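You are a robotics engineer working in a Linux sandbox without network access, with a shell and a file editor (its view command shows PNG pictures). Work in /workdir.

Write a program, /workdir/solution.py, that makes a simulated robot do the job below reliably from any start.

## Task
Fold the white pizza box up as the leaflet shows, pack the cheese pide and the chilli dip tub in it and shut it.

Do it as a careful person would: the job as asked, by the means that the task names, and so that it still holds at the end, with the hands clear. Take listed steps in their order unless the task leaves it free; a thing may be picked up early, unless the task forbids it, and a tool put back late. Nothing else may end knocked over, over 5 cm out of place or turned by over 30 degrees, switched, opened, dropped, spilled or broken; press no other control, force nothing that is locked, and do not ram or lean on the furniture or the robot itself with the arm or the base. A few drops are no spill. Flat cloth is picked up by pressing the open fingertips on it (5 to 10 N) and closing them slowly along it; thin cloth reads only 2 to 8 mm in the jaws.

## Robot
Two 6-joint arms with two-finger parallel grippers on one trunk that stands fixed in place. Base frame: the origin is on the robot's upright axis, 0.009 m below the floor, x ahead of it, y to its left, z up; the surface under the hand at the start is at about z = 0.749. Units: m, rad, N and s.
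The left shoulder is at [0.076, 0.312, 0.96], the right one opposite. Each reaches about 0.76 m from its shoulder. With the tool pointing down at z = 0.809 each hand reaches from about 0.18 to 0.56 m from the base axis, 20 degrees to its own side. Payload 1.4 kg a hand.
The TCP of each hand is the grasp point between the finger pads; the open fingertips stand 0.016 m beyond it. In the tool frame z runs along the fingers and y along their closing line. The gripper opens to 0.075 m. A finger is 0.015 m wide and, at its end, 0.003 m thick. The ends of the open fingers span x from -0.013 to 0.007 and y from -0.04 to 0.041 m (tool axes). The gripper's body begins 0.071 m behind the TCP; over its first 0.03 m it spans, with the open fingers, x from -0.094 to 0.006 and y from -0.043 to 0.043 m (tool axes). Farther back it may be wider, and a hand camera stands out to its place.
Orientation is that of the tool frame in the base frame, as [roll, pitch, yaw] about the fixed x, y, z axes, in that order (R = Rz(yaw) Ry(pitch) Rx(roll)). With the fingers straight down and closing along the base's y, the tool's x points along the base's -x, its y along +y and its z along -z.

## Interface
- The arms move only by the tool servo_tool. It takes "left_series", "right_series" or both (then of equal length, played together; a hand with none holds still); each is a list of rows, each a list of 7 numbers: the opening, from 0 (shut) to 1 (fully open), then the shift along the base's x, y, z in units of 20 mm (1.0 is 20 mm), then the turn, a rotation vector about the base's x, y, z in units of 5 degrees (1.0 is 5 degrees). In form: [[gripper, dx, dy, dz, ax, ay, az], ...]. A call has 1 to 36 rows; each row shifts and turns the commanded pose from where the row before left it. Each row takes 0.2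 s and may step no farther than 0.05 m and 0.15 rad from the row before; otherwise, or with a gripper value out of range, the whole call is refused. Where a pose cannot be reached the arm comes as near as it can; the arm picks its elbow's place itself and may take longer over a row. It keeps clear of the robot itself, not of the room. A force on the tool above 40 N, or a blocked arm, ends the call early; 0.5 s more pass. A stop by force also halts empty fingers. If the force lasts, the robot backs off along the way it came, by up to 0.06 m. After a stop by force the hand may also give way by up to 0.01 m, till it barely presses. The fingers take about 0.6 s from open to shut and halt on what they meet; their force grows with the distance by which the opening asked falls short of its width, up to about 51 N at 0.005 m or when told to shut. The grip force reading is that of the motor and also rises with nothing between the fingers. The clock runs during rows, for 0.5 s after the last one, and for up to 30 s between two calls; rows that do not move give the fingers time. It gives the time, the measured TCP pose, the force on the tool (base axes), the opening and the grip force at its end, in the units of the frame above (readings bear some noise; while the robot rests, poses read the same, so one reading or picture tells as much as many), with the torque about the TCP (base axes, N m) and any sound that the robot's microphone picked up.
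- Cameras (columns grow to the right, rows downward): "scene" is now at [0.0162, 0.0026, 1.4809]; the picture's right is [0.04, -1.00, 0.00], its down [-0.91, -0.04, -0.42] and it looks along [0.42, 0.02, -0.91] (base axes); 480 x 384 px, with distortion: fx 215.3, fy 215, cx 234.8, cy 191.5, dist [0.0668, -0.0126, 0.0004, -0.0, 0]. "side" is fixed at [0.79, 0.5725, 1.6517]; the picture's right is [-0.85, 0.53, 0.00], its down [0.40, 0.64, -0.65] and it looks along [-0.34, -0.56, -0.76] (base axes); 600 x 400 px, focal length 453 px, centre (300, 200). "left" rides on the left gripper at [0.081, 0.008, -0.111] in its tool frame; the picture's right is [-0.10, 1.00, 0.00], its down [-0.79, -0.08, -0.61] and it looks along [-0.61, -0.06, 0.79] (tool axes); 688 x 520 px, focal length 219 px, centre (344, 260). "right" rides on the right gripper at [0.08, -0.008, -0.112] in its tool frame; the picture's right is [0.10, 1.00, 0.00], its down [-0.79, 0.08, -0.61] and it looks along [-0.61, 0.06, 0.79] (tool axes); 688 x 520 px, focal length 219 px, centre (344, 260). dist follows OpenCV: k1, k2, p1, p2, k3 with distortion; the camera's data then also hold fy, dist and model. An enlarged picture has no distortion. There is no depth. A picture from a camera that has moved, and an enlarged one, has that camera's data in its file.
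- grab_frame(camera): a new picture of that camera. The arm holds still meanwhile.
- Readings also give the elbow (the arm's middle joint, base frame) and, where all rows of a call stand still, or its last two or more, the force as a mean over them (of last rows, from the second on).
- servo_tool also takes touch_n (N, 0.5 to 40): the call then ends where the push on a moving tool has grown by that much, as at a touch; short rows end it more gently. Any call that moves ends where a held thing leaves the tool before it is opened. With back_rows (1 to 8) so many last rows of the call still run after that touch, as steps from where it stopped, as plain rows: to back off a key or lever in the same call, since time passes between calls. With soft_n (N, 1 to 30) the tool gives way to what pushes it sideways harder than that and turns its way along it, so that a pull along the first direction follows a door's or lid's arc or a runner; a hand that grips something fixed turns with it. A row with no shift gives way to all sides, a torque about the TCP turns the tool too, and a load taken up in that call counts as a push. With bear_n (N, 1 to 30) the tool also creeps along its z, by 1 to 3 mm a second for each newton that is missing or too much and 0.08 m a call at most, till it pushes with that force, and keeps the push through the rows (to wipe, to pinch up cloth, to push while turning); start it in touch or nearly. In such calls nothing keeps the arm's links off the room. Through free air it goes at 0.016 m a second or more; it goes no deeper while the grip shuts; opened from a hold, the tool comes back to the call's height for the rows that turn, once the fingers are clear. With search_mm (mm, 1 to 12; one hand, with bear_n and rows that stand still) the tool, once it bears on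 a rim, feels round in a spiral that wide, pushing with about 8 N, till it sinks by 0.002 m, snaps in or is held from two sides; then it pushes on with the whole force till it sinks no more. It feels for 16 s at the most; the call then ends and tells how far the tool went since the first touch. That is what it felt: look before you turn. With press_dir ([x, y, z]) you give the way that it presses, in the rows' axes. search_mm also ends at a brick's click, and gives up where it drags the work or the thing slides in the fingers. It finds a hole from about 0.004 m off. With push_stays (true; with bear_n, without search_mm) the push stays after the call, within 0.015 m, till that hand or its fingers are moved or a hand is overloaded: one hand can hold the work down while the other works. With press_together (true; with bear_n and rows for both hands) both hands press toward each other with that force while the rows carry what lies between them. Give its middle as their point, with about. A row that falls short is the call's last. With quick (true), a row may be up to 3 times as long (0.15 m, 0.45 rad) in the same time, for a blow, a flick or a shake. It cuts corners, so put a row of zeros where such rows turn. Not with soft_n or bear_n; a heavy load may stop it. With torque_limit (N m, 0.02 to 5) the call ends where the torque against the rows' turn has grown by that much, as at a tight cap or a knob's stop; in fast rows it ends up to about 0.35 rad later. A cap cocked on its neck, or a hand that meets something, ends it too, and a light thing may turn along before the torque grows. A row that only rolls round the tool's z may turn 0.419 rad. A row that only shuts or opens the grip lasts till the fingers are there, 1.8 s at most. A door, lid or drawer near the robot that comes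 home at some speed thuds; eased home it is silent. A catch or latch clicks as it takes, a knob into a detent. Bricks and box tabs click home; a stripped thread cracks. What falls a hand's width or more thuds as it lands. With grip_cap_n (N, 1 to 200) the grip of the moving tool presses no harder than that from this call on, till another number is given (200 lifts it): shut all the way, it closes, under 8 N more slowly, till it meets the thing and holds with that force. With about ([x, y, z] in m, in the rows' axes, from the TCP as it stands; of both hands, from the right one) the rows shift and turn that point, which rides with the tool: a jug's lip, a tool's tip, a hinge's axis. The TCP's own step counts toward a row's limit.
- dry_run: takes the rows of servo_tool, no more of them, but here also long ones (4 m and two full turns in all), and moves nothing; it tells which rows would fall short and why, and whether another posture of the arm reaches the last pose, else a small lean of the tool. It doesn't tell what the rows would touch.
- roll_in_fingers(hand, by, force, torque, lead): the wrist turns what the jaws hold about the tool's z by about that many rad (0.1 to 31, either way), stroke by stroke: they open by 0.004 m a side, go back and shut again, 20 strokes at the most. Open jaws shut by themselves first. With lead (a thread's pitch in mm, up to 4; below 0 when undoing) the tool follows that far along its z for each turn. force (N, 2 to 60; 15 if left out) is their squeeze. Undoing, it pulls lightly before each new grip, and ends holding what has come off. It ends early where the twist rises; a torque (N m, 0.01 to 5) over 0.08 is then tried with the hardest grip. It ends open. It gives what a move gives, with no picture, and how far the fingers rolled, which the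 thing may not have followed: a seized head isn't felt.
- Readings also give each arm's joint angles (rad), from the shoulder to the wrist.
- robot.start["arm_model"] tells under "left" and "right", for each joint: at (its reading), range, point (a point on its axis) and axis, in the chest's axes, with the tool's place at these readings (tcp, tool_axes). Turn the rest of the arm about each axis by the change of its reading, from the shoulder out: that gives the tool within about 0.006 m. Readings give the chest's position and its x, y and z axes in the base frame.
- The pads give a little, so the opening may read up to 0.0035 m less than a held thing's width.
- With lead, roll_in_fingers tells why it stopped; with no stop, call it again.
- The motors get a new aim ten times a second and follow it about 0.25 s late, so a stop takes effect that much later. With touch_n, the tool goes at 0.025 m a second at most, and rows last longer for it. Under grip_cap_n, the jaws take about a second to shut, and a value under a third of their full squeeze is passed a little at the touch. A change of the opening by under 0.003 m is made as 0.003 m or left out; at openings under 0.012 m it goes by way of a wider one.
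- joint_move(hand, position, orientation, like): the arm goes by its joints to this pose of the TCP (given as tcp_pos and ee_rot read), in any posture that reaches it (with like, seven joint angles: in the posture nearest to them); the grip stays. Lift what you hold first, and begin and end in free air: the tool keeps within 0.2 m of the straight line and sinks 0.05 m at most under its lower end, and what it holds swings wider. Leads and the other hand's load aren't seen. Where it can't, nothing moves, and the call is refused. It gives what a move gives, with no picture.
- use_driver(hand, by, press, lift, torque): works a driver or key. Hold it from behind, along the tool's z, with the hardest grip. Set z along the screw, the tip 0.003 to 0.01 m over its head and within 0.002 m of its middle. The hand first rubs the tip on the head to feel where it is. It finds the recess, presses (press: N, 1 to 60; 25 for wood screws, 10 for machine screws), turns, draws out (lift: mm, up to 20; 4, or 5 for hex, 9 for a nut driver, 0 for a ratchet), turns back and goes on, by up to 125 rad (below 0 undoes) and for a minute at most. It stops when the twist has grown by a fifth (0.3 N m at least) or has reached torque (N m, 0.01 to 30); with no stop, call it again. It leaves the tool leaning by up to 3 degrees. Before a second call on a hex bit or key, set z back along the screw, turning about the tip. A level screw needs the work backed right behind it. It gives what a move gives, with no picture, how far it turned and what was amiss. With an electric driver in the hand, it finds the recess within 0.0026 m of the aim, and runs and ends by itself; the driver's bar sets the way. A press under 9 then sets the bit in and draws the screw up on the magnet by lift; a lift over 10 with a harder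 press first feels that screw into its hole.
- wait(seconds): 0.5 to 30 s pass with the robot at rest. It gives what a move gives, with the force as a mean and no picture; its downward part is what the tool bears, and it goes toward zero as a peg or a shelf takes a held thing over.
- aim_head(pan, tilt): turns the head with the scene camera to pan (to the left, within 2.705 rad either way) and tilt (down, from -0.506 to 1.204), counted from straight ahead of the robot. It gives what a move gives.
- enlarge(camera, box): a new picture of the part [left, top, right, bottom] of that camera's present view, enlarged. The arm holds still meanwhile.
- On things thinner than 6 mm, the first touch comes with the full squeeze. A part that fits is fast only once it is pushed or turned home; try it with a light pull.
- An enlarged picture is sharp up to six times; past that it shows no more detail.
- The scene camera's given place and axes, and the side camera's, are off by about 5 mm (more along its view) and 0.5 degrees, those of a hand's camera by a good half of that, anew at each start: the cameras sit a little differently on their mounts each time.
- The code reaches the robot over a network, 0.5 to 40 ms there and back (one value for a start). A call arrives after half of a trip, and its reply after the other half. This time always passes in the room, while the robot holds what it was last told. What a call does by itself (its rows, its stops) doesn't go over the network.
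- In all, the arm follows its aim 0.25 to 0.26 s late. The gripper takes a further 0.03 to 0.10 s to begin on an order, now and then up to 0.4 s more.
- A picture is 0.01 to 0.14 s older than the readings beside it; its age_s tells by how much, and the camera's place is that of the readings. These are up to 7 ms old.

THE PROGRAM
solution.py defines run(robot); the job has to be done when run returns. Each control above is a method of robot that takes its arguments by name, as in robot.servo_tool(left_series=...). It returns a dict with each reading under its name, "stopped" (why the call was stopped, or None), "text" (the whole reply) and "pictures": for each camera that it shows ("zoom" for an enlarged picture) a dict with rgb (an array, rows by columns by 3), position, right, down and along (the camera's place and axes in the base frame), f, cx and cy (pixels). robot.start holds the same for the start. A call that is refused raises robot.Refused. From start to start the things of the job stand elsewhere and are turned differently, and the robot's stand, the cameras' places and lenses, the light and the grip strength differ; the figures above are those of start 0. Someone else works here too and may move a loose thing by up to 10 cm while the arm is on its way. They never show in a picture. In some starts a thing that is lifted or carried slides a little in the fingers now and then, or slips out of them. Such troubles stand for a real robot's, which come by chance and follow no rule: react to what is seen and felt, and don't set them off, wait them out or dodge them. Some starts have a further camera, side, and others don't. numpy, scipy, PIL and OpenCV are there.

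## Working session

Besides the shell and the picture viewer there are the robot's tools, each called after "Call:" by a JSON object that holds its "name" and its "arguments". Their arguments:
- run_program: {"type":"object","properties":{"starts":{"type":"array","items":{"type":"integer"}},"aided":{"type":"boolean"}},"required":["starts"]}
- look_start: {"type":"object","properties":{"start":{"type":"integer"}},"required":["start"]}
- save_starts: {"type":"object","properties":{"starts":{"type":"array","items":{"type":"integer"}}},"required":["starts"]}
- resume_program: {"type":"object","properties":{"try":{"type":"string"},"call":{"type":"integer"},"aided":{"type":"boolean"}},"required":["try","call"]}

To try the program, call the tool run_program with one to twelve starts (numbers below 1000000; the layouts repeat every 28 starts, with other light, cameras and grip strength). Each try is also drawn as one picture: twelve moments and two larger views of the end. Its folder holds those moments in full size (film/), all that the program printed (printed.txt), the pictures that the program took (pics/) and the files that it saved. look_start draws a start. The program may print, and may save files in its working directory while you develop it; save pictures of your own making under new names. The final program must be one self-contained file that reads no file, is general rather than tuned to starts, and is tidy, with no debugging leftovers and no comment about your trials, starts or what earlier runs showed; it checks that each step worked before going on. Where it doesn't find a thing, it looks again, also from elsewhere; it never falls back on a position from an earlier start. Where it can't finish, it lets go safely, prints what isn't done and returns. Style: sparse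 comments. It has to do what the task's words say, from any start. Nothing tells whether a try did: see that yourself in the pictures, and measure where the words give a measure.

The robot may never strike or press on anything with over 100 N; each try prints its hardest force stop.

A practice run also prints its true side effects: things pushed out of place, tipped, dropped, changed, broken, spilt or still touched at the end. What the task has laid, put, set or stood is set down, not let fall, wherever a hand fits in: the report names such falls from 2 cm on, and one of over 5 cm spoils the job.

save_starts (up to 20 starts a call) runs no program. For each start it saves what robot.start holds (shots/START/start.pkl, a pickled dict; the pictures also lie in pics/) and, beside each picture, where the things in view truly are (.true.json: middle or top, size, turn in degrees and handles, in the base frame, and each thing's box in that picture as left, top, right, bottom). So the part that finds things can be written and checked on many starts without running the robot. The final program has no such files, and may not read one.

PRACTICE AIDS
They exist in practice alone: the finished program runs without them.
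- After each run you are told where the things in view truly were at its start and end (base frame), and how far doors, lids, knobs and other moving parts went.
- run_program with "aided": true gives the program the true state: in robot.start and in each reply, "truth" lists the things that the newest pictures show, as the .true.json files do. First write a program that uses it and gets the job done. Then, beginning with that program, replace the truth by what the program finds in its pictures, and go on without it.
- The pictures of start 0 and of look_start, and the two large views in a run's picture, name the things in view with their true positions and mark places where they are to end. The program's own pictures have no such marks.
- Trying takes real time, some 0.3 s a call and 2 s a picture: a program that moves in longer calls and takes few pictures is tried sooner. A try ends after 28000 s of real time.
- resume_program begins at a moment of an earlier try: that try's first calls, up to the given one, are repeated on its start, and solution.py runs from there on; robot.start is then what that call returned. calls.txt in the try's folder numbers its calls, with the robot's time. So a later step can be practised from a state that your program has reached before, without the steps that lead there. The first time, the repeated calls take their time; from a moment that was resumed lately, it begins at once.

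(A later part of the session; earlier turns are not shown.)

Call:
{"name": "resume_program", "arguments": {"try": "021_start25", "call": 94, "aided": true}}

```text
start 25: the program ran to its end; ended at 272 s after 80 calls; force stops 0; side effects: none; picture: runs/022_start25/film.png
truly, at the start (base frame, m): white pizza box middle [0.47, -0.112, 0.747], turned -96.0 degrees; cheese pide middle [0.39, 0.215, 0.763], turned -36.0 degrees; white pizza box inside top [0.471, -0.112, 0.749], turned -96.0 degrees; chilli dip tub middle [0.371, -0.325, 0.762], turned -95.0 degrees; white pizza box right front ear middle [0.359, -0.246, 0.747], turned to -0.0 degrees (shut 90.0, open 0.0); white pizza box left front ear middle [0.388, 0.041, 0.747], turned to -0.0 degrees (shut 90.0, open 0.0); white pizza box inner wall middle [0.325, -0.097, 0.747], turned to 0.0 degrees (shut 90.0, open 0.0); white pizza box right side middle [0.455, -0.256, 0.747], turned to 0.0 degrees (shut 90.0, open 0.0); white pizza box wall top middle [0.35, -0.1, 0.747], turned to -0.0 degrees (shut 90.0, open 0.0); white pizza box front wall middle [0.376, -0.103, 0.747], turned to -0.0 degrees (shut 90.0, open 0.0); white pizza box left side middle [0.484, 0.031, 0.747], turned to 0.0 degrees (shut 90.0, open 0.0); pide board middle [0.39, 0.215, 0.749], turned -124.0 degrees; white pizza box right back ear middle [0.548, -0.265, 0.747], turned to 0.0 degrees (shut 90.0, open 0.0); white pizza box back wall middle [0.563, -0.122, 0.747], turned to -0.0 degrees (shut 90.0, open 0.0); white pizza box left back ear middle [0.578, 0.021, 0.747], turned to 0.0 degrees (shut 90.0, open 0.0); white pizza box right lid wing middle [0.641, -0.265, 0.747], turned to 0.0 degrees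 (shut 90.0, open 0.0)
truly, at the end (base frame, m): white pizza box middle [0.375, -0.078, 0.747], turned -95.0 degrees; cheese pide middle [0.39, 0.215, 0.763], turned -36.0 degrees; white pizza box inside top [0.377, -0.079, 0.749], turned -95.0 degrees; chilli dip tub middle [0.41, -0.376, 0.762], turned -96.0 degrees; white pizza box right side middle [0.364, -0.203, 0.77], turned to 80.6 degrees (shut 90.0, open 0.0); white pizza box front wall middle [0.281, -0.07, 0.747], turned to 0.3 degrees (shut 90.0, open 0.0); white pizza box right front ear middle [0.267, -0.197, 0.769], turned to -5.1 degrees (shut 90.0, open 0.0); white pizza box right back ear middle [0.457, -0.214, 0.769], turned to -5.1 degrees (shut 90.0, open 0.0); white pizza box wall top middle [0.255, -0.067, 0.747], turned to -0.0 degrees (shut 90.0, open 0.0); white pizza box left side middle [0.388, 0.065, 0.748], turned to 1.4 degrees (shut 90.0, open 0.0); white pizza box left front ear middle [0.292, 0.074, 0.748], turned to 0.0 degrees (shut 90.0, open 0.0); white pizza box inner wall middle [0.23, -0.065, 0.748], turned to -0.0 degrees (shut 90.0, open 0.0); white pizza box back wall middle [0.469, -0.087, 0.747], turned to -0.0 degrees (shut 90.0, open 0.0); white pizza box left back ear middle [0.481, 0.056, 0.748], turned to 0.1 degrees (shut 90.0, open 0.0); white pizza box right lid wing middle [0.548, -0.229, 0.747], turned to 0.0 degrees (shut 90.0, open 0.0); white pizza box lid middle [0.558, -0.095, 0.747], turned to 0.0 degrees (shut 90.0, open 0.0)
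truly, parts that move: white pizza box right front ear turns from 90 (shut) to 0 (open) degrees: -0 at the start, -18.4 to -0 on the way, -5.1 at the end; white pizza box left front ear turns from 90 (shut) to 0 (open) degrees: -0 at the start, -0 to -0 on the way, 0 at the end; white pizza box inner wall turns from 90 (shut) to 0 (open) degrees: 0 at the start, 0 to 0 on the way, -0 at the end; white pizza box right side turns from 90 (shut) to 0 (open) degrees: 0 at the start, 0 to 142.9 on the way, 80.6 at the end; white pizza box wall top turns from 90 (shut) to 0 (open) degrees: -0 at the start, -0 to -0 on the way, -0 at the end; white pizza box front wall turns from 90 (shut) to 0 (open) degrees: -0 at the start, -0 to 0.6 on the way, 0.3 at the end; white pizza box left side turns from 90 (shut) to 0 (open) degrees: 0 at the start, 0 to 3 on the way, 1.4 at the end; white pizza box right back ear turns from 90 (shut) to 0 (open) degrees: 0 at the start, -18.4 to 0 on the way, -5.1 at the end
```

```bash
cd /workdir && tools/lg 'plan|\) $|sight' | head -70; head -2 runs/021_start25/calls.txt; tail -1 runs/021_start25/calls.txt
```

```text
#### 022_start25
resume /workdir/runs/021_start25/cp94_152.pkl
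 r.under (151 -13 7) e(-1 -3 1) F(-1 0 0) LS=3 box+[-1 0 7 0 3]
 l.press (8 3 6) e(-2 3 3) F(0 0 -25) RS=16 box+[ 0 0 -7 0 -3]
 r.fold (132 -7 30) e(-2 3 1) F(-2 1 1) RS=73
 r.ease (149 -10 15) e(-1 0 1) F(1 0 1) RS=40
 look 121 466/466 [372. -79.] -95 [-4. -1.] RS=38/40
 r.fold (110 -11 30) e(-3 -1 -1) F(-4 1 -3) RS=115
 r.ease (142 -8 23) e(0 2 -1) F(1 0 1) RS=61
 look 145 455/456 [372. -79.] -95 [-3. -0.] RS=60/61
 r.fold (98 -9 21) e(2 1 3) F(-8 -1 -13) RS=143 RF=-18 RB=-18
 r.ease (132 -10 28) e(0 0 -2) F(0 0 2) RS=81 RF=-5 RB=-5
 look 171 429/455 [371. -79.] -95 [-4. -1.] RS=79/81
ERROR Failed('the box is not where it was seen') [('fold_side', 1134), ('approach', 1082)]
1 5.2 s servo_tool
2 6.3 s aim_head
128 205.6 s enlarge
```

```bash
cd /workdir && ls && wc -l src/* dev/* tools/* && cat src/10_math.py src/20_arm.py src/30_box.py
```

```text
dev
exp
old
pics
runs
shots
solution.py
src
start0
tools
   81 src/10_math.py
  125 src/20_arm.py
  132 src/30_box.py
  191 src/40_vision.py
  247 src/50_motion.py
  133 src/60_bench.py
  336 src/70_job.py
   79 dev/dev.py
    3 tools/build
   18 tools/cal1.py
   29 tools/cal2.py
   19 tools/cal3.py
   16 tools/dry.py
    8 tools/ed.py
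   25 tools/env.py
   40 tools/fake.py
   11 tools/fric.py
   19 tools/geom.py
   12 tools/kp.py
    4 tools/lg
   13 tools/mont.py
   20 tools/rect.py
   12 tools/survey.py
   18 tools/top.py
 1591 total
from collections import namedtuple
from itertools import product

import cv2
import numpy as np
from scipy.optimize import least_squares
from scipy.spatial import cKDTree
from scipy.spatial.transform import Rotation

MM = 0.001
EX, EY, EZ = np.eye(3)
rad, deg, norm = np.radians, np.degrees, np.linalg.norm


class Failed(Exception):
    pass


def mm(*values):
    return MM * np.array(values, float)


def turn(vector):
    return Rotation.from_rotvec(vector).as_matrix()


def rotvec(matrix):
    return Rotation.from_matrix(matrix).as_rotvec()


def unit(v):
    return v / np.maximum(norm(v, axis=-1, keepdims=True), 1e-12)


def dot(a, b):
    return (a * b).sum(-1)


def wrap(angle):
    return (angle + np.pi) % (2 * np.pi) - np.pi


def heading(angle):
    return np.stack([np.cos(angle), np.sin(angle), 0 * angle], -1)


def bearing(v):
    return np.arctan2(v[..., 1], v[..., 0])


def frame(rotation, position):
    T = np.zeros(np.broadcast_shapes(np.shape(rotation)[:-2], np.shape(position)[:-1]) + (4, 4))
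    T[..., :3, :3], T[..., :3, 3], T[..., 3, 3] = rotation, position, 1
    return T


def level(position, yaw):
    return frame(turn(np.multiply.outer(yaw, EZ)), position)


def inverse(T):
    return np.linalg.inv(T)


def apply(T, points):
    return np.einsum("...ij,...j->...i", T[..., :3, :3], points) + T[..., :3, 3]


def twist(x):
    return frame(turn(x[3:]), x[:3])


def difference(A, B):
    spin = rotvec(A[..., :3, :3] @ np.swapaxes(B[..., :3, :3], -1, -2))
    return np.concatenate([A[..., :3, 3] - B[..., :3, 3], spin], -1)


def nudged(T, x):
    return frame(turn(x[..., 3:6]) @ T[..., :3, :3], T[..., :3, 3] + x[..., :3])


class Arm:
    """Kinematics and shape of one arm, as its motors read it and as it truly stands."""

    OFFSET, UPPER, FORE, CRANK, LINK = 0.02, 0.264, 0.2522, 0.2401, 0.074
    KNUCKLE = mm(-44, 0, -166.3)
    # Errors: joint zeros, joint sag per N m, shoulder mount, camera mount.
    USUAL = np.r_[[0] * 6, 0.001, 0.0015, 0.008, 0.013, [0] * 12]
    SPREAD = np.r_[[0.05] * 6, 0.002, 0.003, 0.006, 0.006, [0.008] * 3, [0.015] * 3, [0.003] * 3, [0.006] * 3]

    def __init__(self, start, name):
        model = start["arm_model"][name]
        self.name = name
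        self.side = 1 if name == "right" else -1
        self.shoulder = np.r_[model["point"][0][:2], start["chest position"][2]]
        self.limits = np.delete(model["range"], 2, axis=0)
        self.errors = self.USUAL.copy()
        self.sightings = []

    def chain(self, q):
        """The tool's pose, and a point and the direction of each joint's axis."""
        q1, q2, q3, q4, q5, q6 = np.moveaxis(np.asarray(q)[..., None], -2, 0)
        out = heading(-q1[..., 0])
        across = np.cross(EZ, out)

        def link(angle):
            return out * np.sin(angle) + EZ * np.cos(angle)

        pitch = q2 + q3 + q4
        root = self.shoulder + self.OFFSET * out
        elbow = root + self.UPPER * link(q2)
        wrist = elbow + self.FORE * link(q2 + q3 - self.CRANK)
        knuckle = wrist + self.LINK * link(pitch)
        swing = link(pitch - np.pi / 2)
        z = link(pitch) * np.sin(q5) - across * np.cos(q5)
        x = np.cross(z, swing) * np.sin(q6) - swing * np.cos(q6)
        R = np.stack([x, np.cross(z, x), z], -1)
        points = np.stack([self.shoulder + 0 * out, root, elbow, wrist, knuckle, knuckle], -2)
        axes = np.stack([0 * out - EZ, across, across, across, swing, -z], -2)
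        return frame(R, knuckle - R @ self.KNUCKLE), points, axes

    def solve(self, T):
        """Joint angles for a pose as read, and their margin (negative out of reach)."""
        x, z = T[..., :3, 0], T[..., :3, 2]
        knuckle = apply(T, self.KNUCKLE) - self.shoulder
        out = heading(bearing(knuckle))
        q5 = np.arccos(np.clip(dot(z, np.cross(out, EZ)), -1, 1))
        pitch = np.arctan2(dot(z, out), z[..., 2]) % (2 * np.pi)
        reach = dot(knuckle, out) - self.OFFSET - self.LINK * np.sin(pitch)
        height = knuckle[..., 2] - self.LINK * np.cos(pitch)
        stretch = (reach ** 2 + height ** 2 - self.UPPER ** 2 - self.FORE ** 2) / (2 * self.UPPER * self.FORE)
        bend = np.arccos(np.clip(stretch, -1, 1))
        q2 = np.arctan2(reach, height) - np.arctan2(self.FORE * np.sin(bend), self.UPPER + self.FORE * np.cos(bend))
        q3 = bend + self.CRANK
        swing = EZ * np.sin(pitch)[..., None] - out * np.cos(pitch)[..., None]
        q6 = np.arctan2(dot(x, np.cross(z, swing)), -dot(x, swing))
        q = np.stack([-bearing(knuckle), q2, q3, pitch - q2 - q3, q5, q6], -1)
        margin = np.minimum(q - self.limits[:, 0], self.limits[:, 1] - q).min(-1)
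        return q, np.minimum(margin, 2 * (0.95 - stretch))

    def load(self, q):
        T, p, axes = self.chain(q)
        p = np.moveaxis(p, -2, 0)
        centres = [(p[1] + p[2]) / 2, (p[2] + p[3]) / 2, p[4] + 0.04 * axes[..., 4, :],
                   p[4] + 0.035 * T[..., :3, 2], p[4] + 0.075 * T[..., :3, 2]]
        parts = list(zip([12.7, 9.8, 4.4, 3.9, 6.9], centres))
        levers = np.stack([sum(w * (c - p[j]) for w, c in parts[j - 1:]) for j in range(1, 5)], -2)
        return np.cross(levers, axes[..., 1:5, :])[..., 2]

    def true_pose(self, q, errors=None):
        e = self.errors if errors is None else errors
        bent = q + e[:6]
        bent[..., 1:5] += e[6:10] * self.load(q)
        mount = frame(np.eye(3), self.shoulder)
        return mount @ twist(e[10:16]) @ inverse(mount) @ self.chain(bent)[0]

    def joints_for(self, goal):
        """Joint readings at which the tool truly has this pose, and their margin."""
        asked = goal
        for _ in range(4):
            q = self.solve(asked)[0]
            asked = goal @ inverse(self.true_pose(q)) @ self.chain(q)[0]
        return self.solve(asked)

    def calibrate(self):
        """Fit the errors to the sightings: (joints, camera on tool, box in camera, true box, weights)."""
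        q, mounts, seen, true, weights = map(np.array, zip(*self.sightings))

        def residuals(x):
            e = self.USUAL + x * self.SPREAD
            misses = difference(self.true_pose(q, e) @ mounts @ twist(e[16:]) @ seen, true)
            return np.r_[(np.einsum("nij,nj->ni", weights, misses) * trust[:, None]).ravel(), x]

        trust = np.ones(len(q))
        x = (self.errors - self.USUAL) / self.SPREAD
        for _ in range(4):
            fit = least_squares(residuals, x, max_nfev=4)
            x = fit.x
            misses = norm(fit.fun[:-len(x)].reshape(-1, 6), axis=1) / trust
            trust = 1 / np.hypot(1, misses / max(3, np.median(misses)))
        self.errors = self.USUAL + x * self.SPREAD
        return misses

    def balls(self, q, gaps):
        """Balls that fill the arm at each posture: centres, radii, and height above the fingertips."""
        rows = []
        for finger in (1, -1):
            for z, back, r in ((14, -8, 2), (7, -11, 3), (0, -14, 4), (-8, -18, 5), (-17, -23, 6), (-30, -32, 8),
                               (-45, -48, 11), (-60, -92, 12)):
                rows += [(x, finger * r, z, r, finger) for x in np.linspace(6 - r, back + r, 3 if z > -50 else 5)]
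        rows += [(x, y, -83, 12, 0) for x in np.linspace(-6, -82, 4) for y in (-31, 0, 31)]
        rows += [(-44, 0, z, 30, 0) for z in np.linspace(-110, -175, 4)]
        rows += [(x, -self.side * x / 10, -125, 7, 0) for x in range(0, 71, 14)] + [(90, -9 * self.side, -123, 18, 0)]
        rows = np.array(rows, float)
        T, p, axes = self.chain(q)
        true = self.true_pose(q)
        hand = apply(true[:, None], MM * rows[:, :3] + np.multiply.outer(np.outer(gaps, rows[:, 4]) / 2, EY))
        hump = p[:, 2] + 0.05 * np.cross(unit(p[:, 3] - p[:, 2]), axes[:, 2])
        links = [p[:, 4] + s * axes[:, 4] for s in (0.04, 0.06)] + [p[:, 3] + s * axes[:, 3] for s in (-0.015, 0.015)]
        links += list(np.linspace(p[:, 3], hump, 8)) + list(np.linspace(p[:, 2], p[:, 1], 7)[:4])
        links = apply((true @ inverse(T))[:, None], np.stack(links, 1))
        count = links.shape[1]
        return (np.concatenate([hand, links], 1), MM * np.r_[rows[:, 3], [30] * count],
                MM * np.r_[16 - rows[:, 2], [250] * count])


CARD = 0.003
Panel = namedtuple("Panel", "parent corners pivot out axis")


def sided(side, name):
    return ("right " if side > 0 else "left ") + name


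def lay_out():
    """The blank's panels, lying flat: x to the right, y toward the lid. A panel's first edge is its crease."""
    def across(near, far):
        return [(-near[0], near[1]), near, far, (-far[0], far[1])]

    shapes = {"base": (None, across((121.5, -71.5), (121.5, 71.5))),
              "front": ("base", across((123, -71.5), (123, -116.5))),
              "rim": ("front", across((118.5, -116.5), (118.5, -123.4))),
              "inner": ("rim", across((118.5, -123.4), (115.8, -165.1))),
              "back": ("base", across((121.2, 71.5), (121.2, 116.5))),
              "lid": ("back", across((117.5, 116.5), (117.5, 249.5))),
              "flap": ("lid", across((111.6, 249.5), (100.2, 285.4)))}
    for s in (1, -1):
        for name, parent, corners in (
                ("side", "base", [(121.5, -68.2), (121.5, 68.2), (166.5, 68.2), (166.5, -68.2)]),
                ("front ear", sided(s, "side"),
                 [(125.3, -68.2), (164.4, -68.2), (164.4, -105.7), (154.7, -125.6), (125.3, -125.6)]),
                ("back ear", sided(s, "side"),
                 [(125.3, 68.2), (164.4, 68.2), (164.4, 101.1), (154.1, 120.8), (125.3, 120.8)]),
                ("wing", "lid", [(117.5, 123.5), (117.5, 242.3), (153.7, 227.9), (153.7, 163.7), (146, 148.6),
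                                 (139, 137.9), (130, 128.7), (124.5, 125)])):
            shapes[sided(s, name)] = (parent, [(s * x, y) for x, y in corners])
    panels = {}
    for name, (parent, corners) in shapes.items():
        corners = np.c_[MM * np.array(corners), np.full(len(corners), CARD / 2)]
        out = np.cross(unit(corners[1] - corners[0]), EZ)
        pivot = corners[:2].mean(0)
        if out @ (corners[2] - pivot) > 0:
            corners = corners[::-1]
        else:
            out = -out
        panels[name] = Panel(parent, corners, pivot, out, np.cross(out, EZ))
    return panels


PANELS = lay_out()
NAMES = list(PANELS)


def within(corners, points, grow=0.0):
    outward = unit(np.cross(np.roll(corners, -1, 0) - corners, EZ))
    return (points @ outward.T - dot(corners, outward) < grow).all(-1)


def carries(name, other):
    return other is not None and (other == name or carries(name, PANELS[other].parent))


def sample_edges(step=0.004):
    """Points along the panels' edges: owner, place, outward direction, and whether the card is cut there."""
    found = []
    slots = [np.c_[mm((x, -66.8), (x, -61.6), (x + 36.8, -61.6), (x + 36.8, -66.8)), [CARD / 2] * 4]
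             for x in (-85.8, 49)]
    for owner, corners, hole in [(i, p.corners, False) for i, p in enumerate(PANELS.values())] + [
            (0, slot, True) for slot in slots]:
        for a, b in zip(corners, np.roll(corners, -1, 0)):
            out, count = unit(np.cross(b - a, EZ)), int(norm(b - a) / step)
            for point in a + np.outer((np.arange(count) + 0.5) / count, b - a):
                if NAMES[owner] == "inner" and out[1] < -0.9 and 0.05 < abs(point[0]) < 0.085:
                    point = point + 0.0031 * out
                joined = any(within(p.corners, point + 0.0005 * out) for p in PANELS.values())
                found.append((owner, point, out, hole or not joined))
    return map(np.array, zip(*found))


EDGE_OWNER, EDGE_POINT, EDGE_OUT, EDGE_CUT = sample_edges()
CARRIED = np.array([[carries(a, b) for b in NAMES] for a in NAMES])
GRID = np.array(list(product(np.arange(-0.164, 0.17, 0.008), np.arange(-0.16, 0.29, 0.008), [CARD / 2])))
FACE_POINTS = [np.r_[GRID[within(p.corners, GRID)], EDGE_POINT[EDGE_OWNER == i]] for i, p in enumerate(PANELS.values())]


class Box:
    """Where the box lies, and how far each panel is folded (degrees)."""

    def __init__(self, pose, angles=None):
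        self.pose = pose
        self.angles = {**dict.fromkeys(NAMES, 0.0), **(angles or {})}
        frames = {None: pose}
        for name, p in PANELS.items():
            R = turn(p.axis * rad(self.angles[name]))
            frames[name] = frames[p.parent] @ frame(R, p.pivot - R @ p.pivot)
        self.frames = np.array([frames[name] for name in NAMES])
        self.centre, self.yaw = pose[:3, 3], bearing(pose[:3, 0])

    def __getitem__(self, name):
        return self.angles[name]

    def folded(self, angles):
        return Box(self.pose, {**self.angles, **angles})

    def frame_of(self, name):
        return self.frames[NAMES.index(name)]

    def cloud(self, without=()):
        return np.vstack([apply(T, points) for name, T, points in zip(NAMES, self.frames, FACE_POINTS)
                          if not any(carries(other, name) for other in without)])

    def depths(self, eye, points):
        """Where the line of sight through each point meets each panel: 1 at the point, inf if it misses."""
        found = []
        for T, panel in zip(inverse(self.frames), PANELS.values()):
            origin = apply(T, eye)
            rays = apply(T, points) - origin
            depth = (CARD * (origin[2] > 0) - origin[2]) / (rays[:, 2] + 1e-12)
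            hit = (depth > 0) & within(panel.corners, origin + rays * depth[:, None], 0.0003)
            found.append(np.where(hit, depth, np.inf))
        return np.array(found)

    def outline(self, eye):
        """The edges at which white card is seen to end: index, place and outward direction."""
        T = self.frames[EDGE_OWNER]
        normal, out = T[:, :3, 2], np.einsum("nij,nj->ni", T[:, :3, :3], EDGE_OUT)
        points = apply(T, EDGE_POINT)
        sight = unit(eye - points)
        facing = dot(normal, sight)
        points = points + normal * np.sign(facing)[:, None] * CARD / 2
        seen = (self.depths(eye, points - 0.001 * out).min(0) > 0.999) & (abs(facing) > 0.08)
        band = dot(out, sight) > 0.25
        against_table = np.isinf(self.depths(eye, points + 0.003 * out).min(0))
        slot = (EDGE_OWNER == 0) & EDGE_CUT
        keep = np.flatnonzero(seen & ((EDGE_CUT & band) | (against_table & ~band) | slot))
        return keep, points[keep], out[keep]
```

```bash
cd /workdir && cat src/40_vision.py
```

```text
class View:
    """A picture and the camera that took it."""

    def __init__(self, picture, correction=np.eye(4), gains=(1, 1, 1)):
        axes = turn(rotvec(np.array([picture["right"], picture["down"], picture["along"]]).T))
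        self.given = frame(axes, picture["position"])
        self.pose = correction @ self.given
        self.focal = np.array([picture["f"], picture.get("fy", picture["f"])])
        self.middle = np.array([picture["cx"], picture["cy"]])
        self.distortion = picture.get("dist", [0] * 5)
        self.rgb = cv2.GaussianBlur(np.asarray(picture["rgb"], np.float32), (0, 0), 0.7) * np.float32(gains) + 8
        r, g, b = self.rgb.transpose(2, 0, 1)
        greenness = 1 - np.maximum(r, b) / g
        self.green = ((greenness > 0.06) & (g > 1.15 * b) & (g > 30)).astype(np.float32)
        self.white = ((self.rgb.min(2) > 0.68 * self.rgb.max(2)) & (b > 85)) * (1 - self.green)
        self.paleness = np.log(b) - 2 * np.clip(greenness, 0, 0.25)

    @property
    def eye(self):
        return self.pose[:3, 3]

    def project(self, points):
        p = (points - self.eye) @ self.pose[:3, :3]
        xy = np.clip(p[..., :2] / np.maximum(p[..., 2:], 1e-3), -1.7, 1.7)
        r2 = dot(xy, xy)[..., None]
        k1, k2, _, _, k3 = self.distortion
        return self.middle + self.focal * xy * (1 + k1 * r2 + k2 * r2 ** 2 + k3 * r2 ** 3)

    def at(self, image, points):
        return sample(image, self.project(points))


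def sample(image, pixels):
    grid = (pixels - 0.5).astype(np.float32).reshape(-1, pixels.shape[-2], 2)
    return cv2.remap(image, grid, None, cv2.INTER_LINEAR).reshape(pixels.shape[:-1] + image.shape[2:])


def edge_profiles(view, box, offsets):
    """How sharply white card ends at these offsets (pixels) from each edge of the box's outline."""
    index, points, out = box.outline(view.eye)
    pixels = view.project(points)
    along = view.project(points + 0.001 * np.cross(out, box.frames[EDGE_OWNER[index], :3, 2])) - pixels
    normal = unit(along[:, ::-1] * [-1, 1])
    normal *= np.sign(dot(normal, view.project(points + 0.001 * out) - pixels))[:, None]
    n = normal[:, None]
    line = pixels[:, None] + n * offsets[:, None]
    inside = ((line > 5) & (line < np.array(view.white.shape[::-1]) - 5)).all(-1)
    step = sample(view.paleness, line - n) - sample(view.paleness, line + n)
    step *= sample(view.rgb[..., 2].copy(), line) / (sample(view.rgb[..., 2].copy(), line - 2.5 * n) + 1)
    return index, points, pixels, normal, step * inside * (sample(view.white, line - 2.5 * n) > 0.5)


Fit = namedtuple("Fit", "box information share count")


def fit_box(views, box, spread, free=(), reaches=(8, 5, 3, 2, 2)):
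    """Lay the box's outline on the edges in the views. Spread: how far its pose may be off; free: panels to turn."""
    spreads = np.r_[spread, [rad(10) * (name in free) for name in NAMES]]
    x, first = np.zeros(len(spreads)), box
    for reach in reaches:
        slopes, misses, owners, expected = [], [], [], []
        pivots = apply(box.frames, np.array([p.pivot for p in PANELS.values()]))
        axes = np.einsum("nij,nj->ni", box.frames[:, :3, :3], [p.axis for p in PANELS.values()])
        offsets = np.arange(-reach, reach + 0.01, 0.25)
        for view in views:
            index, points, pixels, normal, step = edge_profiles(view, box, offsets)
            best = (step * (1 - 0.3 * (offsets / reach) ** 2)).argmax(1)
            good = (step.max(1) > 0.08) & (abs(offsets[best]) < reach)
            pull = np.stack([dot(view.project(points + 1e-4 * e) - pixels, normal) for e in np.eye(3)], 1) / 1e-4
            swing = dot(np.cross(axes, points[:, None] - pivots), pull[:, None]) * CARRIED.T[EDGE_OWNER[index]]
            slopes.append(np.c_[pull, np.cross(points - box.centre, pull), swing][good])
            misses.append(offsets[best][good])
            owners.append(EDGE_OWNER[index][good])
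            expected.append(EDGE_OWNER[index])
        slopes, misses, owners, expected = map(np.concatenate, (slopes, misses, owners, expected))
        J, change = slopes * spreads, np.zeros(len(x))
        for scale in np.geomspace(reach, reach / 5, 5):
            trust = 1 / (1 + ((misses - J @ change) / scale) ** 2) / max(1, reach / 3) ** 2
            change = np.linalg.solve(J.T * trust @ J + np.eye(len(x)), J.T * trust @ misses - x)
        x += change
        moved = x * spreads
        box = Box(nudged(first.pose, moved), {name: first[name] + a for name, a in zip(NAMES, deg(moved[6:]))})
    count = np.bincount(owners[abs(misses - J @ change) < 1], minlength=len(NAMES))
    share = count / np.maximum(np.bincount(expected, minlength=len(NAMES)), 1)
    return Fit(box, slopes.T * trust @ slopes, dict(zip(NAMES, share)), count.sum())


class Plan:
    """A level square about a centre, as seen from above."""

    def __init__(self, view, centre, half, cell):
        self.centre, self.cell, self.count = np.array(centre), cell, int(half / cell)
        self.points = self.centre + self.patch(half)
        self.rgb, self.green, self.white = (view.at(image, self.points) for image in (view.rgb, view.green, view.white))

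    def patch(self, half):
        n = int(half / self.cell)
        return self.cell * np.moveaxis(np.mgrid[-n:n + 1, -n:n + 1, :1], 0, -1)[:, :, 0]

    def at(self, image, points):
        cells = np.clip(np.round((points - self.centre) / self.cell).astype(int) + self.count, 0, 2 * self.count)
        return image[cells[..., 0], cells[..., 1]]

    def distance_to(self, mask):
        outside, inside = (cv2.distanceTransform(m.astype(np.uint8), cv2.DIST_L2, 5) for m in (~mask, mask))
        return self.cell * (np.minimum(outside, 1e3) - np.minimum(inside, 1e3))

    def match(self, layers, yaws=(0,)):
        """The best sum of (image, template) pairs over all places and yaws: score and pose."""
        best = (-np.inf,)
        for yaw in yaws:
            score = 0
            for image, template in layers:
                spin = cv2.getRotationMatrix2D((len(template) // 2,) * 2, float(yaw), 1)
                template = cv2.warpAffine(np.float32(template), spin, template.shape)
                score += cv2.filter2D(np.float32(image), -1, template, borderType=cv2.BORDER_CONSTANT)
            best = max(best, (score.max(), np.unravel_index(score.argmax(), score.shape), yaw))
        return best[0], level(self.points[best[1]], rad(best[2]))


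def mean_over(mask):
    return mask / mask.sum()


def covers(points, grow=0.0):
    return np.any([within(p.corners, points, grow) for p in PANELS.values()], axis=0)


def whole_table(view, height):
    return Plan(view, (0.4, 0, height), 0.72, 0.004)


def find_blank(view, height):
    plan = whole_table(view, height)
    patch = plan.patch(0.33)
    card = covers(patch, 0.001)
    shape = np.where(plan.distance_to(card) < -0.025, 0.3, 2.0 * card - covers(patch, 0.025))
    return Box(plan.match([(plan.white - plan.green, shape)], range(0, 360, 4))[1])


def find_tub(plan):
    """The middle of the tub's lid, a red label in a white ring, if the plan shows it."""
    r, g, b = plan.rgb.transpose(2, 0, 1) + 1
    red = np.clip(4 * (r - g) / r - 0.6, 0, 1) * (g - b < 0.2 * r) * (r > 60)
    radius = norm(plan.patch(0.036), axis=-1)
    label, ring, around = (mean_over((radius >= a) & (radius < b)) for a, b in mm((0, 16), (17, 24), (25, 35)))
    score, pose = plan.match([(red, label - ring), (plan.white, ring - label - 0.2 * around), (plan.green, -label - ring)])
    return pose[:3, 3] if score > 0.6 else None


def white_balance(view, box):
    colours = view.at(view.rgb, box.cloud())[view.at(view.white, box.cloud()) > 0.9] - 8
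    colour = np.median(colours, 0) if len(colours) > 50 else np.ones(3)
    return colour.mean() / colour


def best_move(view, box, moves, blur):
    """The one of these moves after which the box's outline has card inside it and table outside it."""
    _, points, out = box.outline(view.eye)
    inner, outer = (apply(moves[:, None], (points + s * out)[::3]) for s in (-blur, blur))
    score = dot(view.at(view.white, inner), view.at(view.green, outer)) - view.at(view.green, inner).sum(-1)
    return Box(moves[score.argmax()] @ box.pose, box.angles)


def camera_turns(view, span):
    turns = turn(rad(list(product(np.linspace(-span, span, 7), repeat=3))))
    return frame(turns, view.eye - turns @ view.eye)


def slides(box, span, count):
    steps = np.linspace(-span, span, count)
    x, y, yaw = np.array(list(product(steps, steps, 5 * steps))).T
    return box.pose @ level(np.c_[x, y, 0 * x], yaw) @ inverse(box.pose)


def find_angle(views, box, name, angles):
    """The box with this panel at the angle that the views bear out best."""
    carried = CARRIED[NAMES.index(name)]

    def support(candidate):
        faces = np.vstack([apply(T, p) for T, p, moves in zip(candidate.frames, FACE_POINTS, carried) if moves])
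        total = 0
        for view in views:
            index, *_, step = edge_profiles(view, candidate, np.arange(-1.5, 1.6, 0.75))
            total += (np.clip(step.max(1) / 0.2, 0, 1) - 0.35)[carried[EDGE_OWNER[index]]].sum()
            total -= 0.5 * view.at(view.green, faces).sum()
        return total

    return max((box.folded({name: angle}) for angle in angles), key=support)
```

```bash
cd /workdir && cat src/50_motion.py
```

```text
OPEN = 75
FINGERTIP = 0.016
STIFFNESS = np.array([80, 80, 80, 10, 10, 10.0])
FLEX = 0.001 * np.array([1, 1, 1.5, 9, 13, 13])
Row = namedtuple("Row", "part point rotation gap force edge")


def attitude(spin=0, out=0, back=0, yaw=0):
    """The right hand's rotation: fingers down, camera to the front; spun, leant to the front and outward, yawed."""
    down = np.array([[0, -1, 0], [-1, 0, 0], [0, 0, -1.0]])
    return turn(EZ * rad(yaw)) @ turn(EY * rad(out)) @ turn(EX * rad(back)) @ turn(EZ * rad(spin)) @ down


class Path:
    """The way of a fingertip (finger 1 or -1) or of the middle between both (0), in mm from an origin.

    It is written for the box's right side and mirrored for its left."""

    def __init__(self, hand, origin, finger=0, side=None, rows=()):
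        self.hand, self.origin, self.finger, self.side = hand, origin, finger, side or hand.side
        self.rows = list(rows)

    def to(self, point=None, rotation=None, gap=None, force=None, edge=None, part=None, speed=80):
        goal = Row(part, point, rotation, gap, force, edge)
        last = self.rows[-1] if self.rows else Row("start", point, rotation, gap, (0, 0, 0), edge or 0)
        goal = Row(*(a if b is None else b for a, b in zip(last, goal)))
        spin = rotvec(goal.rotation @ last.rotation.T)
        way = max(norm(np.subtract(goal.point, last.point)), 100 * norm(spin), abs(goal.gap - last.gap) / 2)
        count = int(np.ceil(max(way / (0.2 * speed), norm(np.subtract(goal.force, last.force)) / 5, 1)))
        for t in np.arange(1, count + 1) / count:
            point, gap, force, edge = (np.multiply(last[i], 1 - t) + np.multiply(goal[i], t) for i in (1, 3, 4, 5))
            self.rows.append(Row(goal.part, point, turn(t * spin) @ last.rotation, gap, force, edge))
        return self

    def pick(self, rows):
        return Path(self.hand, self.origin, self.finger, self.side, rows)

    def __getitem__(self, part):
        return self.pick([row for row in self.rows if row.part == part])

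    def solve(self):
        """For each row: joint angles, their offsets that give the force, the opening, and the margin of reach."""
        _, points, rotations, gaps, forces, edges = map(np.array, zip(*self.rows))
        axes = self.origin[:3, :3] * [self.side, 1, 1]
        points = self.origin[:3, 3] + MM * points @ axes.T
        rotations = axes @ rotations * [1, self.side, 1]
        tips = np.c_[MM * edges, -self.side * self.finger * MM * gaps / 2, np.full(len(gaps), FINGERTIP)]
        q, margin = self.hand.joints_for(frame(rotations, points) @ frame(np.eye(3), -tips))
        tool, pivots, joint_axes = self.hand.chain(q)
        push = dot(np.cross(joint_axes, apply(tool, tips)[:, None] - pivots), (forces @ axes.T)[:, None])
        push *= 1 / STIFFNESS + FLEX
        return q, push, MM * gaps, np.minimum(margin, self.hand.solve(self.hand.chain(q + push)[0])[1])


class Hand(Arm):
    """An arm with its present readings and orders."""

    def __init__(self, start, name):
        super().__init__(start, name)
        self.read(start)
        self.aim, self.opening, self.trim = self.q, self.gap, np.zeros(6)
        self.astray, self.gains = False, (1, 1, 1)
        self.mount = inverse(self.chain(self.q)[0]) @ View(start["pictures"][name]).given
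        self.home = self.solve(frame(attitude(-90 - 50 * self.side), self.shoulder + mm(150, -210 * self.side, 20)))[0]

    def read(self, reply):
        rotation = Rotation.from_euler("xyz", reply[self.name + "_ee_rot"]).as_matrix()
        self.q = self.solve(frame(rotation, reply[self.name + "_tcp_pos"]))[0]
        self.gap = reply[self.name + "_finger_gap"]

    def bent(self):
        return self.q - FLEX * STIFFNESS * (self.aim - self.q)

    def pose(self):
        return self.true_pose(self.bent())

    def tip(self):
        return apply(self.pose(), FINGERTIP * EZ)

    def force(self):
        """The push of the fingertips, from how far each joint trails its aim."""
        tool, pivots, axes = self.chain(self.q)
        friction = np.array([0.7, 1.2, 1.2, 0.12, 0.1, 0.06])
        levers = np.cross(axes, apply(tool, FINGERTIP * EZ) - pivots) / friction[:, None]
        return np.linalg.lstsq(levers, STIFFNESS * (self.aim - self.q) / friction, rcond=None)[0]

    def rows_to(self, aims, gaps):
        poses = self.chain(np.r_[[self.aim], aims])[0]
        steps = difference(poses[1:], poses[:-1]) / np.repeat([0.02, rad(5)], 3)
        return np.c_[np.clip(gaps / (MM * OPEN), 0, 1), steps]


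class Room:
    """What the arms have to keep clear of."""

    def __init__(self, table, points, arms=()):
        self.table, self.tree = table, cKDTree(points)
        self.arms = [(cKDTree(c[:, r == size].reshape(-1, 3)), size) for c, r, _ in arms for size in np.unique(r)]

    def slack(self, hand, q, gaps, touching=0.0):
        """The least room to spare in these postures; so much of the fingers' ends may touch things."""
        centres, radii, heights = hand.balls(q, gaps)
        body = heights > touching
        near = np.minimum(self.tree.query(centres[:, body], distance_upper_bound=0.07)[0], centres[:, body, 2] - self.table)
        beyond = np.maximum(centres - hand.shoulder - mm(90, 0, -75), 0)
        slacks = [near - radii[body] - 0.002, np.hypot(beyond[..., 0], beyond[..., 2]) - radii - 0.016]
        slacks += [tree.query(centres, distance_upper_bound=0.1)[0] - radii - size - 0.024 for tree, size in self.arms]
        return min(s.min() for s in slacks)

    def best(self, paths, touching=0.02, enough=0.006):
        """The first of these paths that leaves enough room, or else the roomiest."""
        best, most = None, -0.003
        paths = numbered(paths)  #dev
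        for path in paths:
            q, push, gaps, margin = path.pick(path.rows[::-2]).solve()
            slack = 0.1 * (margin.min() - 0.06)
            if slack > most:
                slack = min(slack, self.slack(path.hand, q, gaps, touching))
            if slack > most:
                best, most = path, slack
            if slack >= enough:
                break
        if best is None:
            why(self, touching)  #dev
            raise Failed("no way for the hand within reach")
        log("    plan", best.hand.name, round(most * 1000), "#%d" % best.number)  #dev
        return best


def sweep(path):
    q, push, gaps, _ = path.pick(path.rows[::-2]).solve()
    return path.hand.balls(np.r_[q, q + push], np.r_[gaps, gaps])


def padded(rows, count):
    return rows[np.minimum(np.arange(count), len(rows) - 1)]


class Rig:
    """Moves both arms."""

    def __init__(self, robot):
        self.robot = robot
        self.left, self.right = self.hands = [Hand(robot.start, name) for name in ("left", "right")]

    def other(self, hand):
        return self.left if hand is self.right else self.right

    def call(self, tool, **arguments):
        reply = getattr(self.robot, tool)(**arguments)
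        for hand in self.hands:
            hand.read(reply)
        return reply

    def send(self, orders, **options):
        """Play joint aims and openings, given for each hand that moves."""
        count = max(len(aims) for aims, _ in orders.values())
        orders = {hand: np.c_[np.r_[[hand.aim], padded(aims, count)], np.r_[hand.opening, padded(gaps, count)]]
                  for hand, (aims, gaps) in orders.items()}
        rows = np.array([hand.rows_to(o[1:, :6], o[1:, 6]) for hand, o in orders.items()])
        splits = 1 + np.maximum(norm(rows[..., 1:4], axis=-1) / 2.3, norm(rows[..., 4:], axis=-1) / 1.6).max(0) // 1
        times = np.concatenate([i + np.arange(1, n + 1) / n for i, n in enumerate(splits)])
        for chunk in np.array_split(times, -(-len(times) // 36)):
            parts = {hand: np.transpose([np.interp(chunk, range(count + 1), column) for column in o.T])
                     for hand, o in orders.items()}
            series = {hand.name + "_series": hand.rows_to(p[:, :6], p[:, 6]).tolist() for hand, p in parts.items()}
            reply = self.call("servo_tool", **series, **options)
            for hand, part in parts.items():
                hand.aim, hand.opening = part[-1, :6], part[-1, 6]
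            if reply["stopped"] or "out of reach" in reply["text"]:
                for hand in parts:
                    hand.aim, hand.trim, hand.astray = hand.q, np.zeros(6), True
                raise Failed("the arm stopped short: %s" % (reply["stopped"] or "out of reach"))

    def play(self, *paths, **options):
        orders = {}
        for path in paths:
            q, push, gaps, _ = path.solve()
            orders[path.hand] = (q + push + np.outer(0.5 ** np.arange(1, len(q) + 1), path.hand.trim), gaps)
            path.hand.trim = np.zeros(6)
        self.send(orders, **options)
        trace(self, paths)  #dev

    def follow(self, *paths, settle=4, most=14, **options):
        """Play row by row, pushing harder (up to so many newtons) where a hand is held back."""
        solved = {path.hand: path.solve() for path in paths}
        count = max(len(path.rows) for path in paths)
        for i in range(count + settle):
            rows = {hand: [column[min(i, len(column) - 1)] for column in s] for hand, s in solved.items()}
            self.send({hand: (np.clip([q + push + hand.trim], *(hand.limits + [0.02, -0.02]).T), np.array([gap]))
                       for hand, (q, push, gap, _) in rows.items()}, **options)
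            miss = 0
            for hand, (q, *_) in rows.items():
                miss = max(miss, norm(apply(hand.true_pose(q), FINGERTIP * EZ) - hand.tip()))
                hand.trim = (hand.trim + 0.8 * (q - hand.bent())) * min(1, most / norm(hand.force()))
            trace(self, paths, i)  #dev
            if i >= count - 1 and miss < 0.001:
                break
        trace(self, paths)  #dev
        return miss

    def route(self, hand, goal, gap, room):
        """Joint aims from where the hand is to a posture, over the things in the room."""
        def raised(q, rise, retreat):
            T = hand.chain(q)[0]
            inward = unit((hand.shoulder - T[:3, 3]) * [1, 1, 0])
            for back in np.arange(retreat, 0.2, 0.02):
                via, margin = hand.solve(nudged(T, np.r_[rise * EZ + back * inward, 0, 0, 0]))
                if rise and margin > 0.04:
                    return via
            return q

        best, most = None, -np.inf
        for rise, retreat in product((0, 0.04, 0.08, 0.13, 0.2), (0, 0.06)):
            ends = [q if norm(q - hand.home) < 0.1 else raised(q, rise, retreat) for q in (hand.aim, goal)]
            corners = [hand.aim, *ends, goal]
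            legs = [np.linspace(a, b, 1 + int(np.ceil(abs((b - a) * [12, 12, 12, 9, 9, 7.5]).max())))[1:]
                    for a, b in zip(corners, corners[1:])]
            aims = np.vstack(legs + [goal])
            slack = room.slack(hand, aims, np.full(len(aims), max(gap, hand.opening)))
            if slack > most + 0.002:
                best, most = aims, slack
            if slack > 0.012:
                break
        return best

    def travel(self, room, *paths, **options):
        """Bring each hand to where its path starts."""
        orders = {}
        for path in paths:
            q, _, gaps, _ = path["start"].solve()
            aims = self.route(path.hand, q[0], gaps[0], room)
            orders[path.hand] = (aims, np.linspace(path.hand.opening, gaps[0], len(aims) + 1)[1:])
        self.send(orders, **options)

    def park(self, room, *hands):
        away = [hand for hand in hands or self.hands if norm(hand.aim - hand.home) > 0.01]
        if away:
            self.send({hand: (self.route(hand, hand.home, 0, room), np.array([hand.opening])) for hand in away})
        for hand in away:
            if hand.astray:
                T = hand.chain(hand.home)[0]
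                self.call("joint_move", hand=hand.name, position=T[:3, 3].tolist(),
                          orientation=Rotation.from_matrix(T[:3, :3]).as_euler("xyz").tolist())
                hand.astray = False
```

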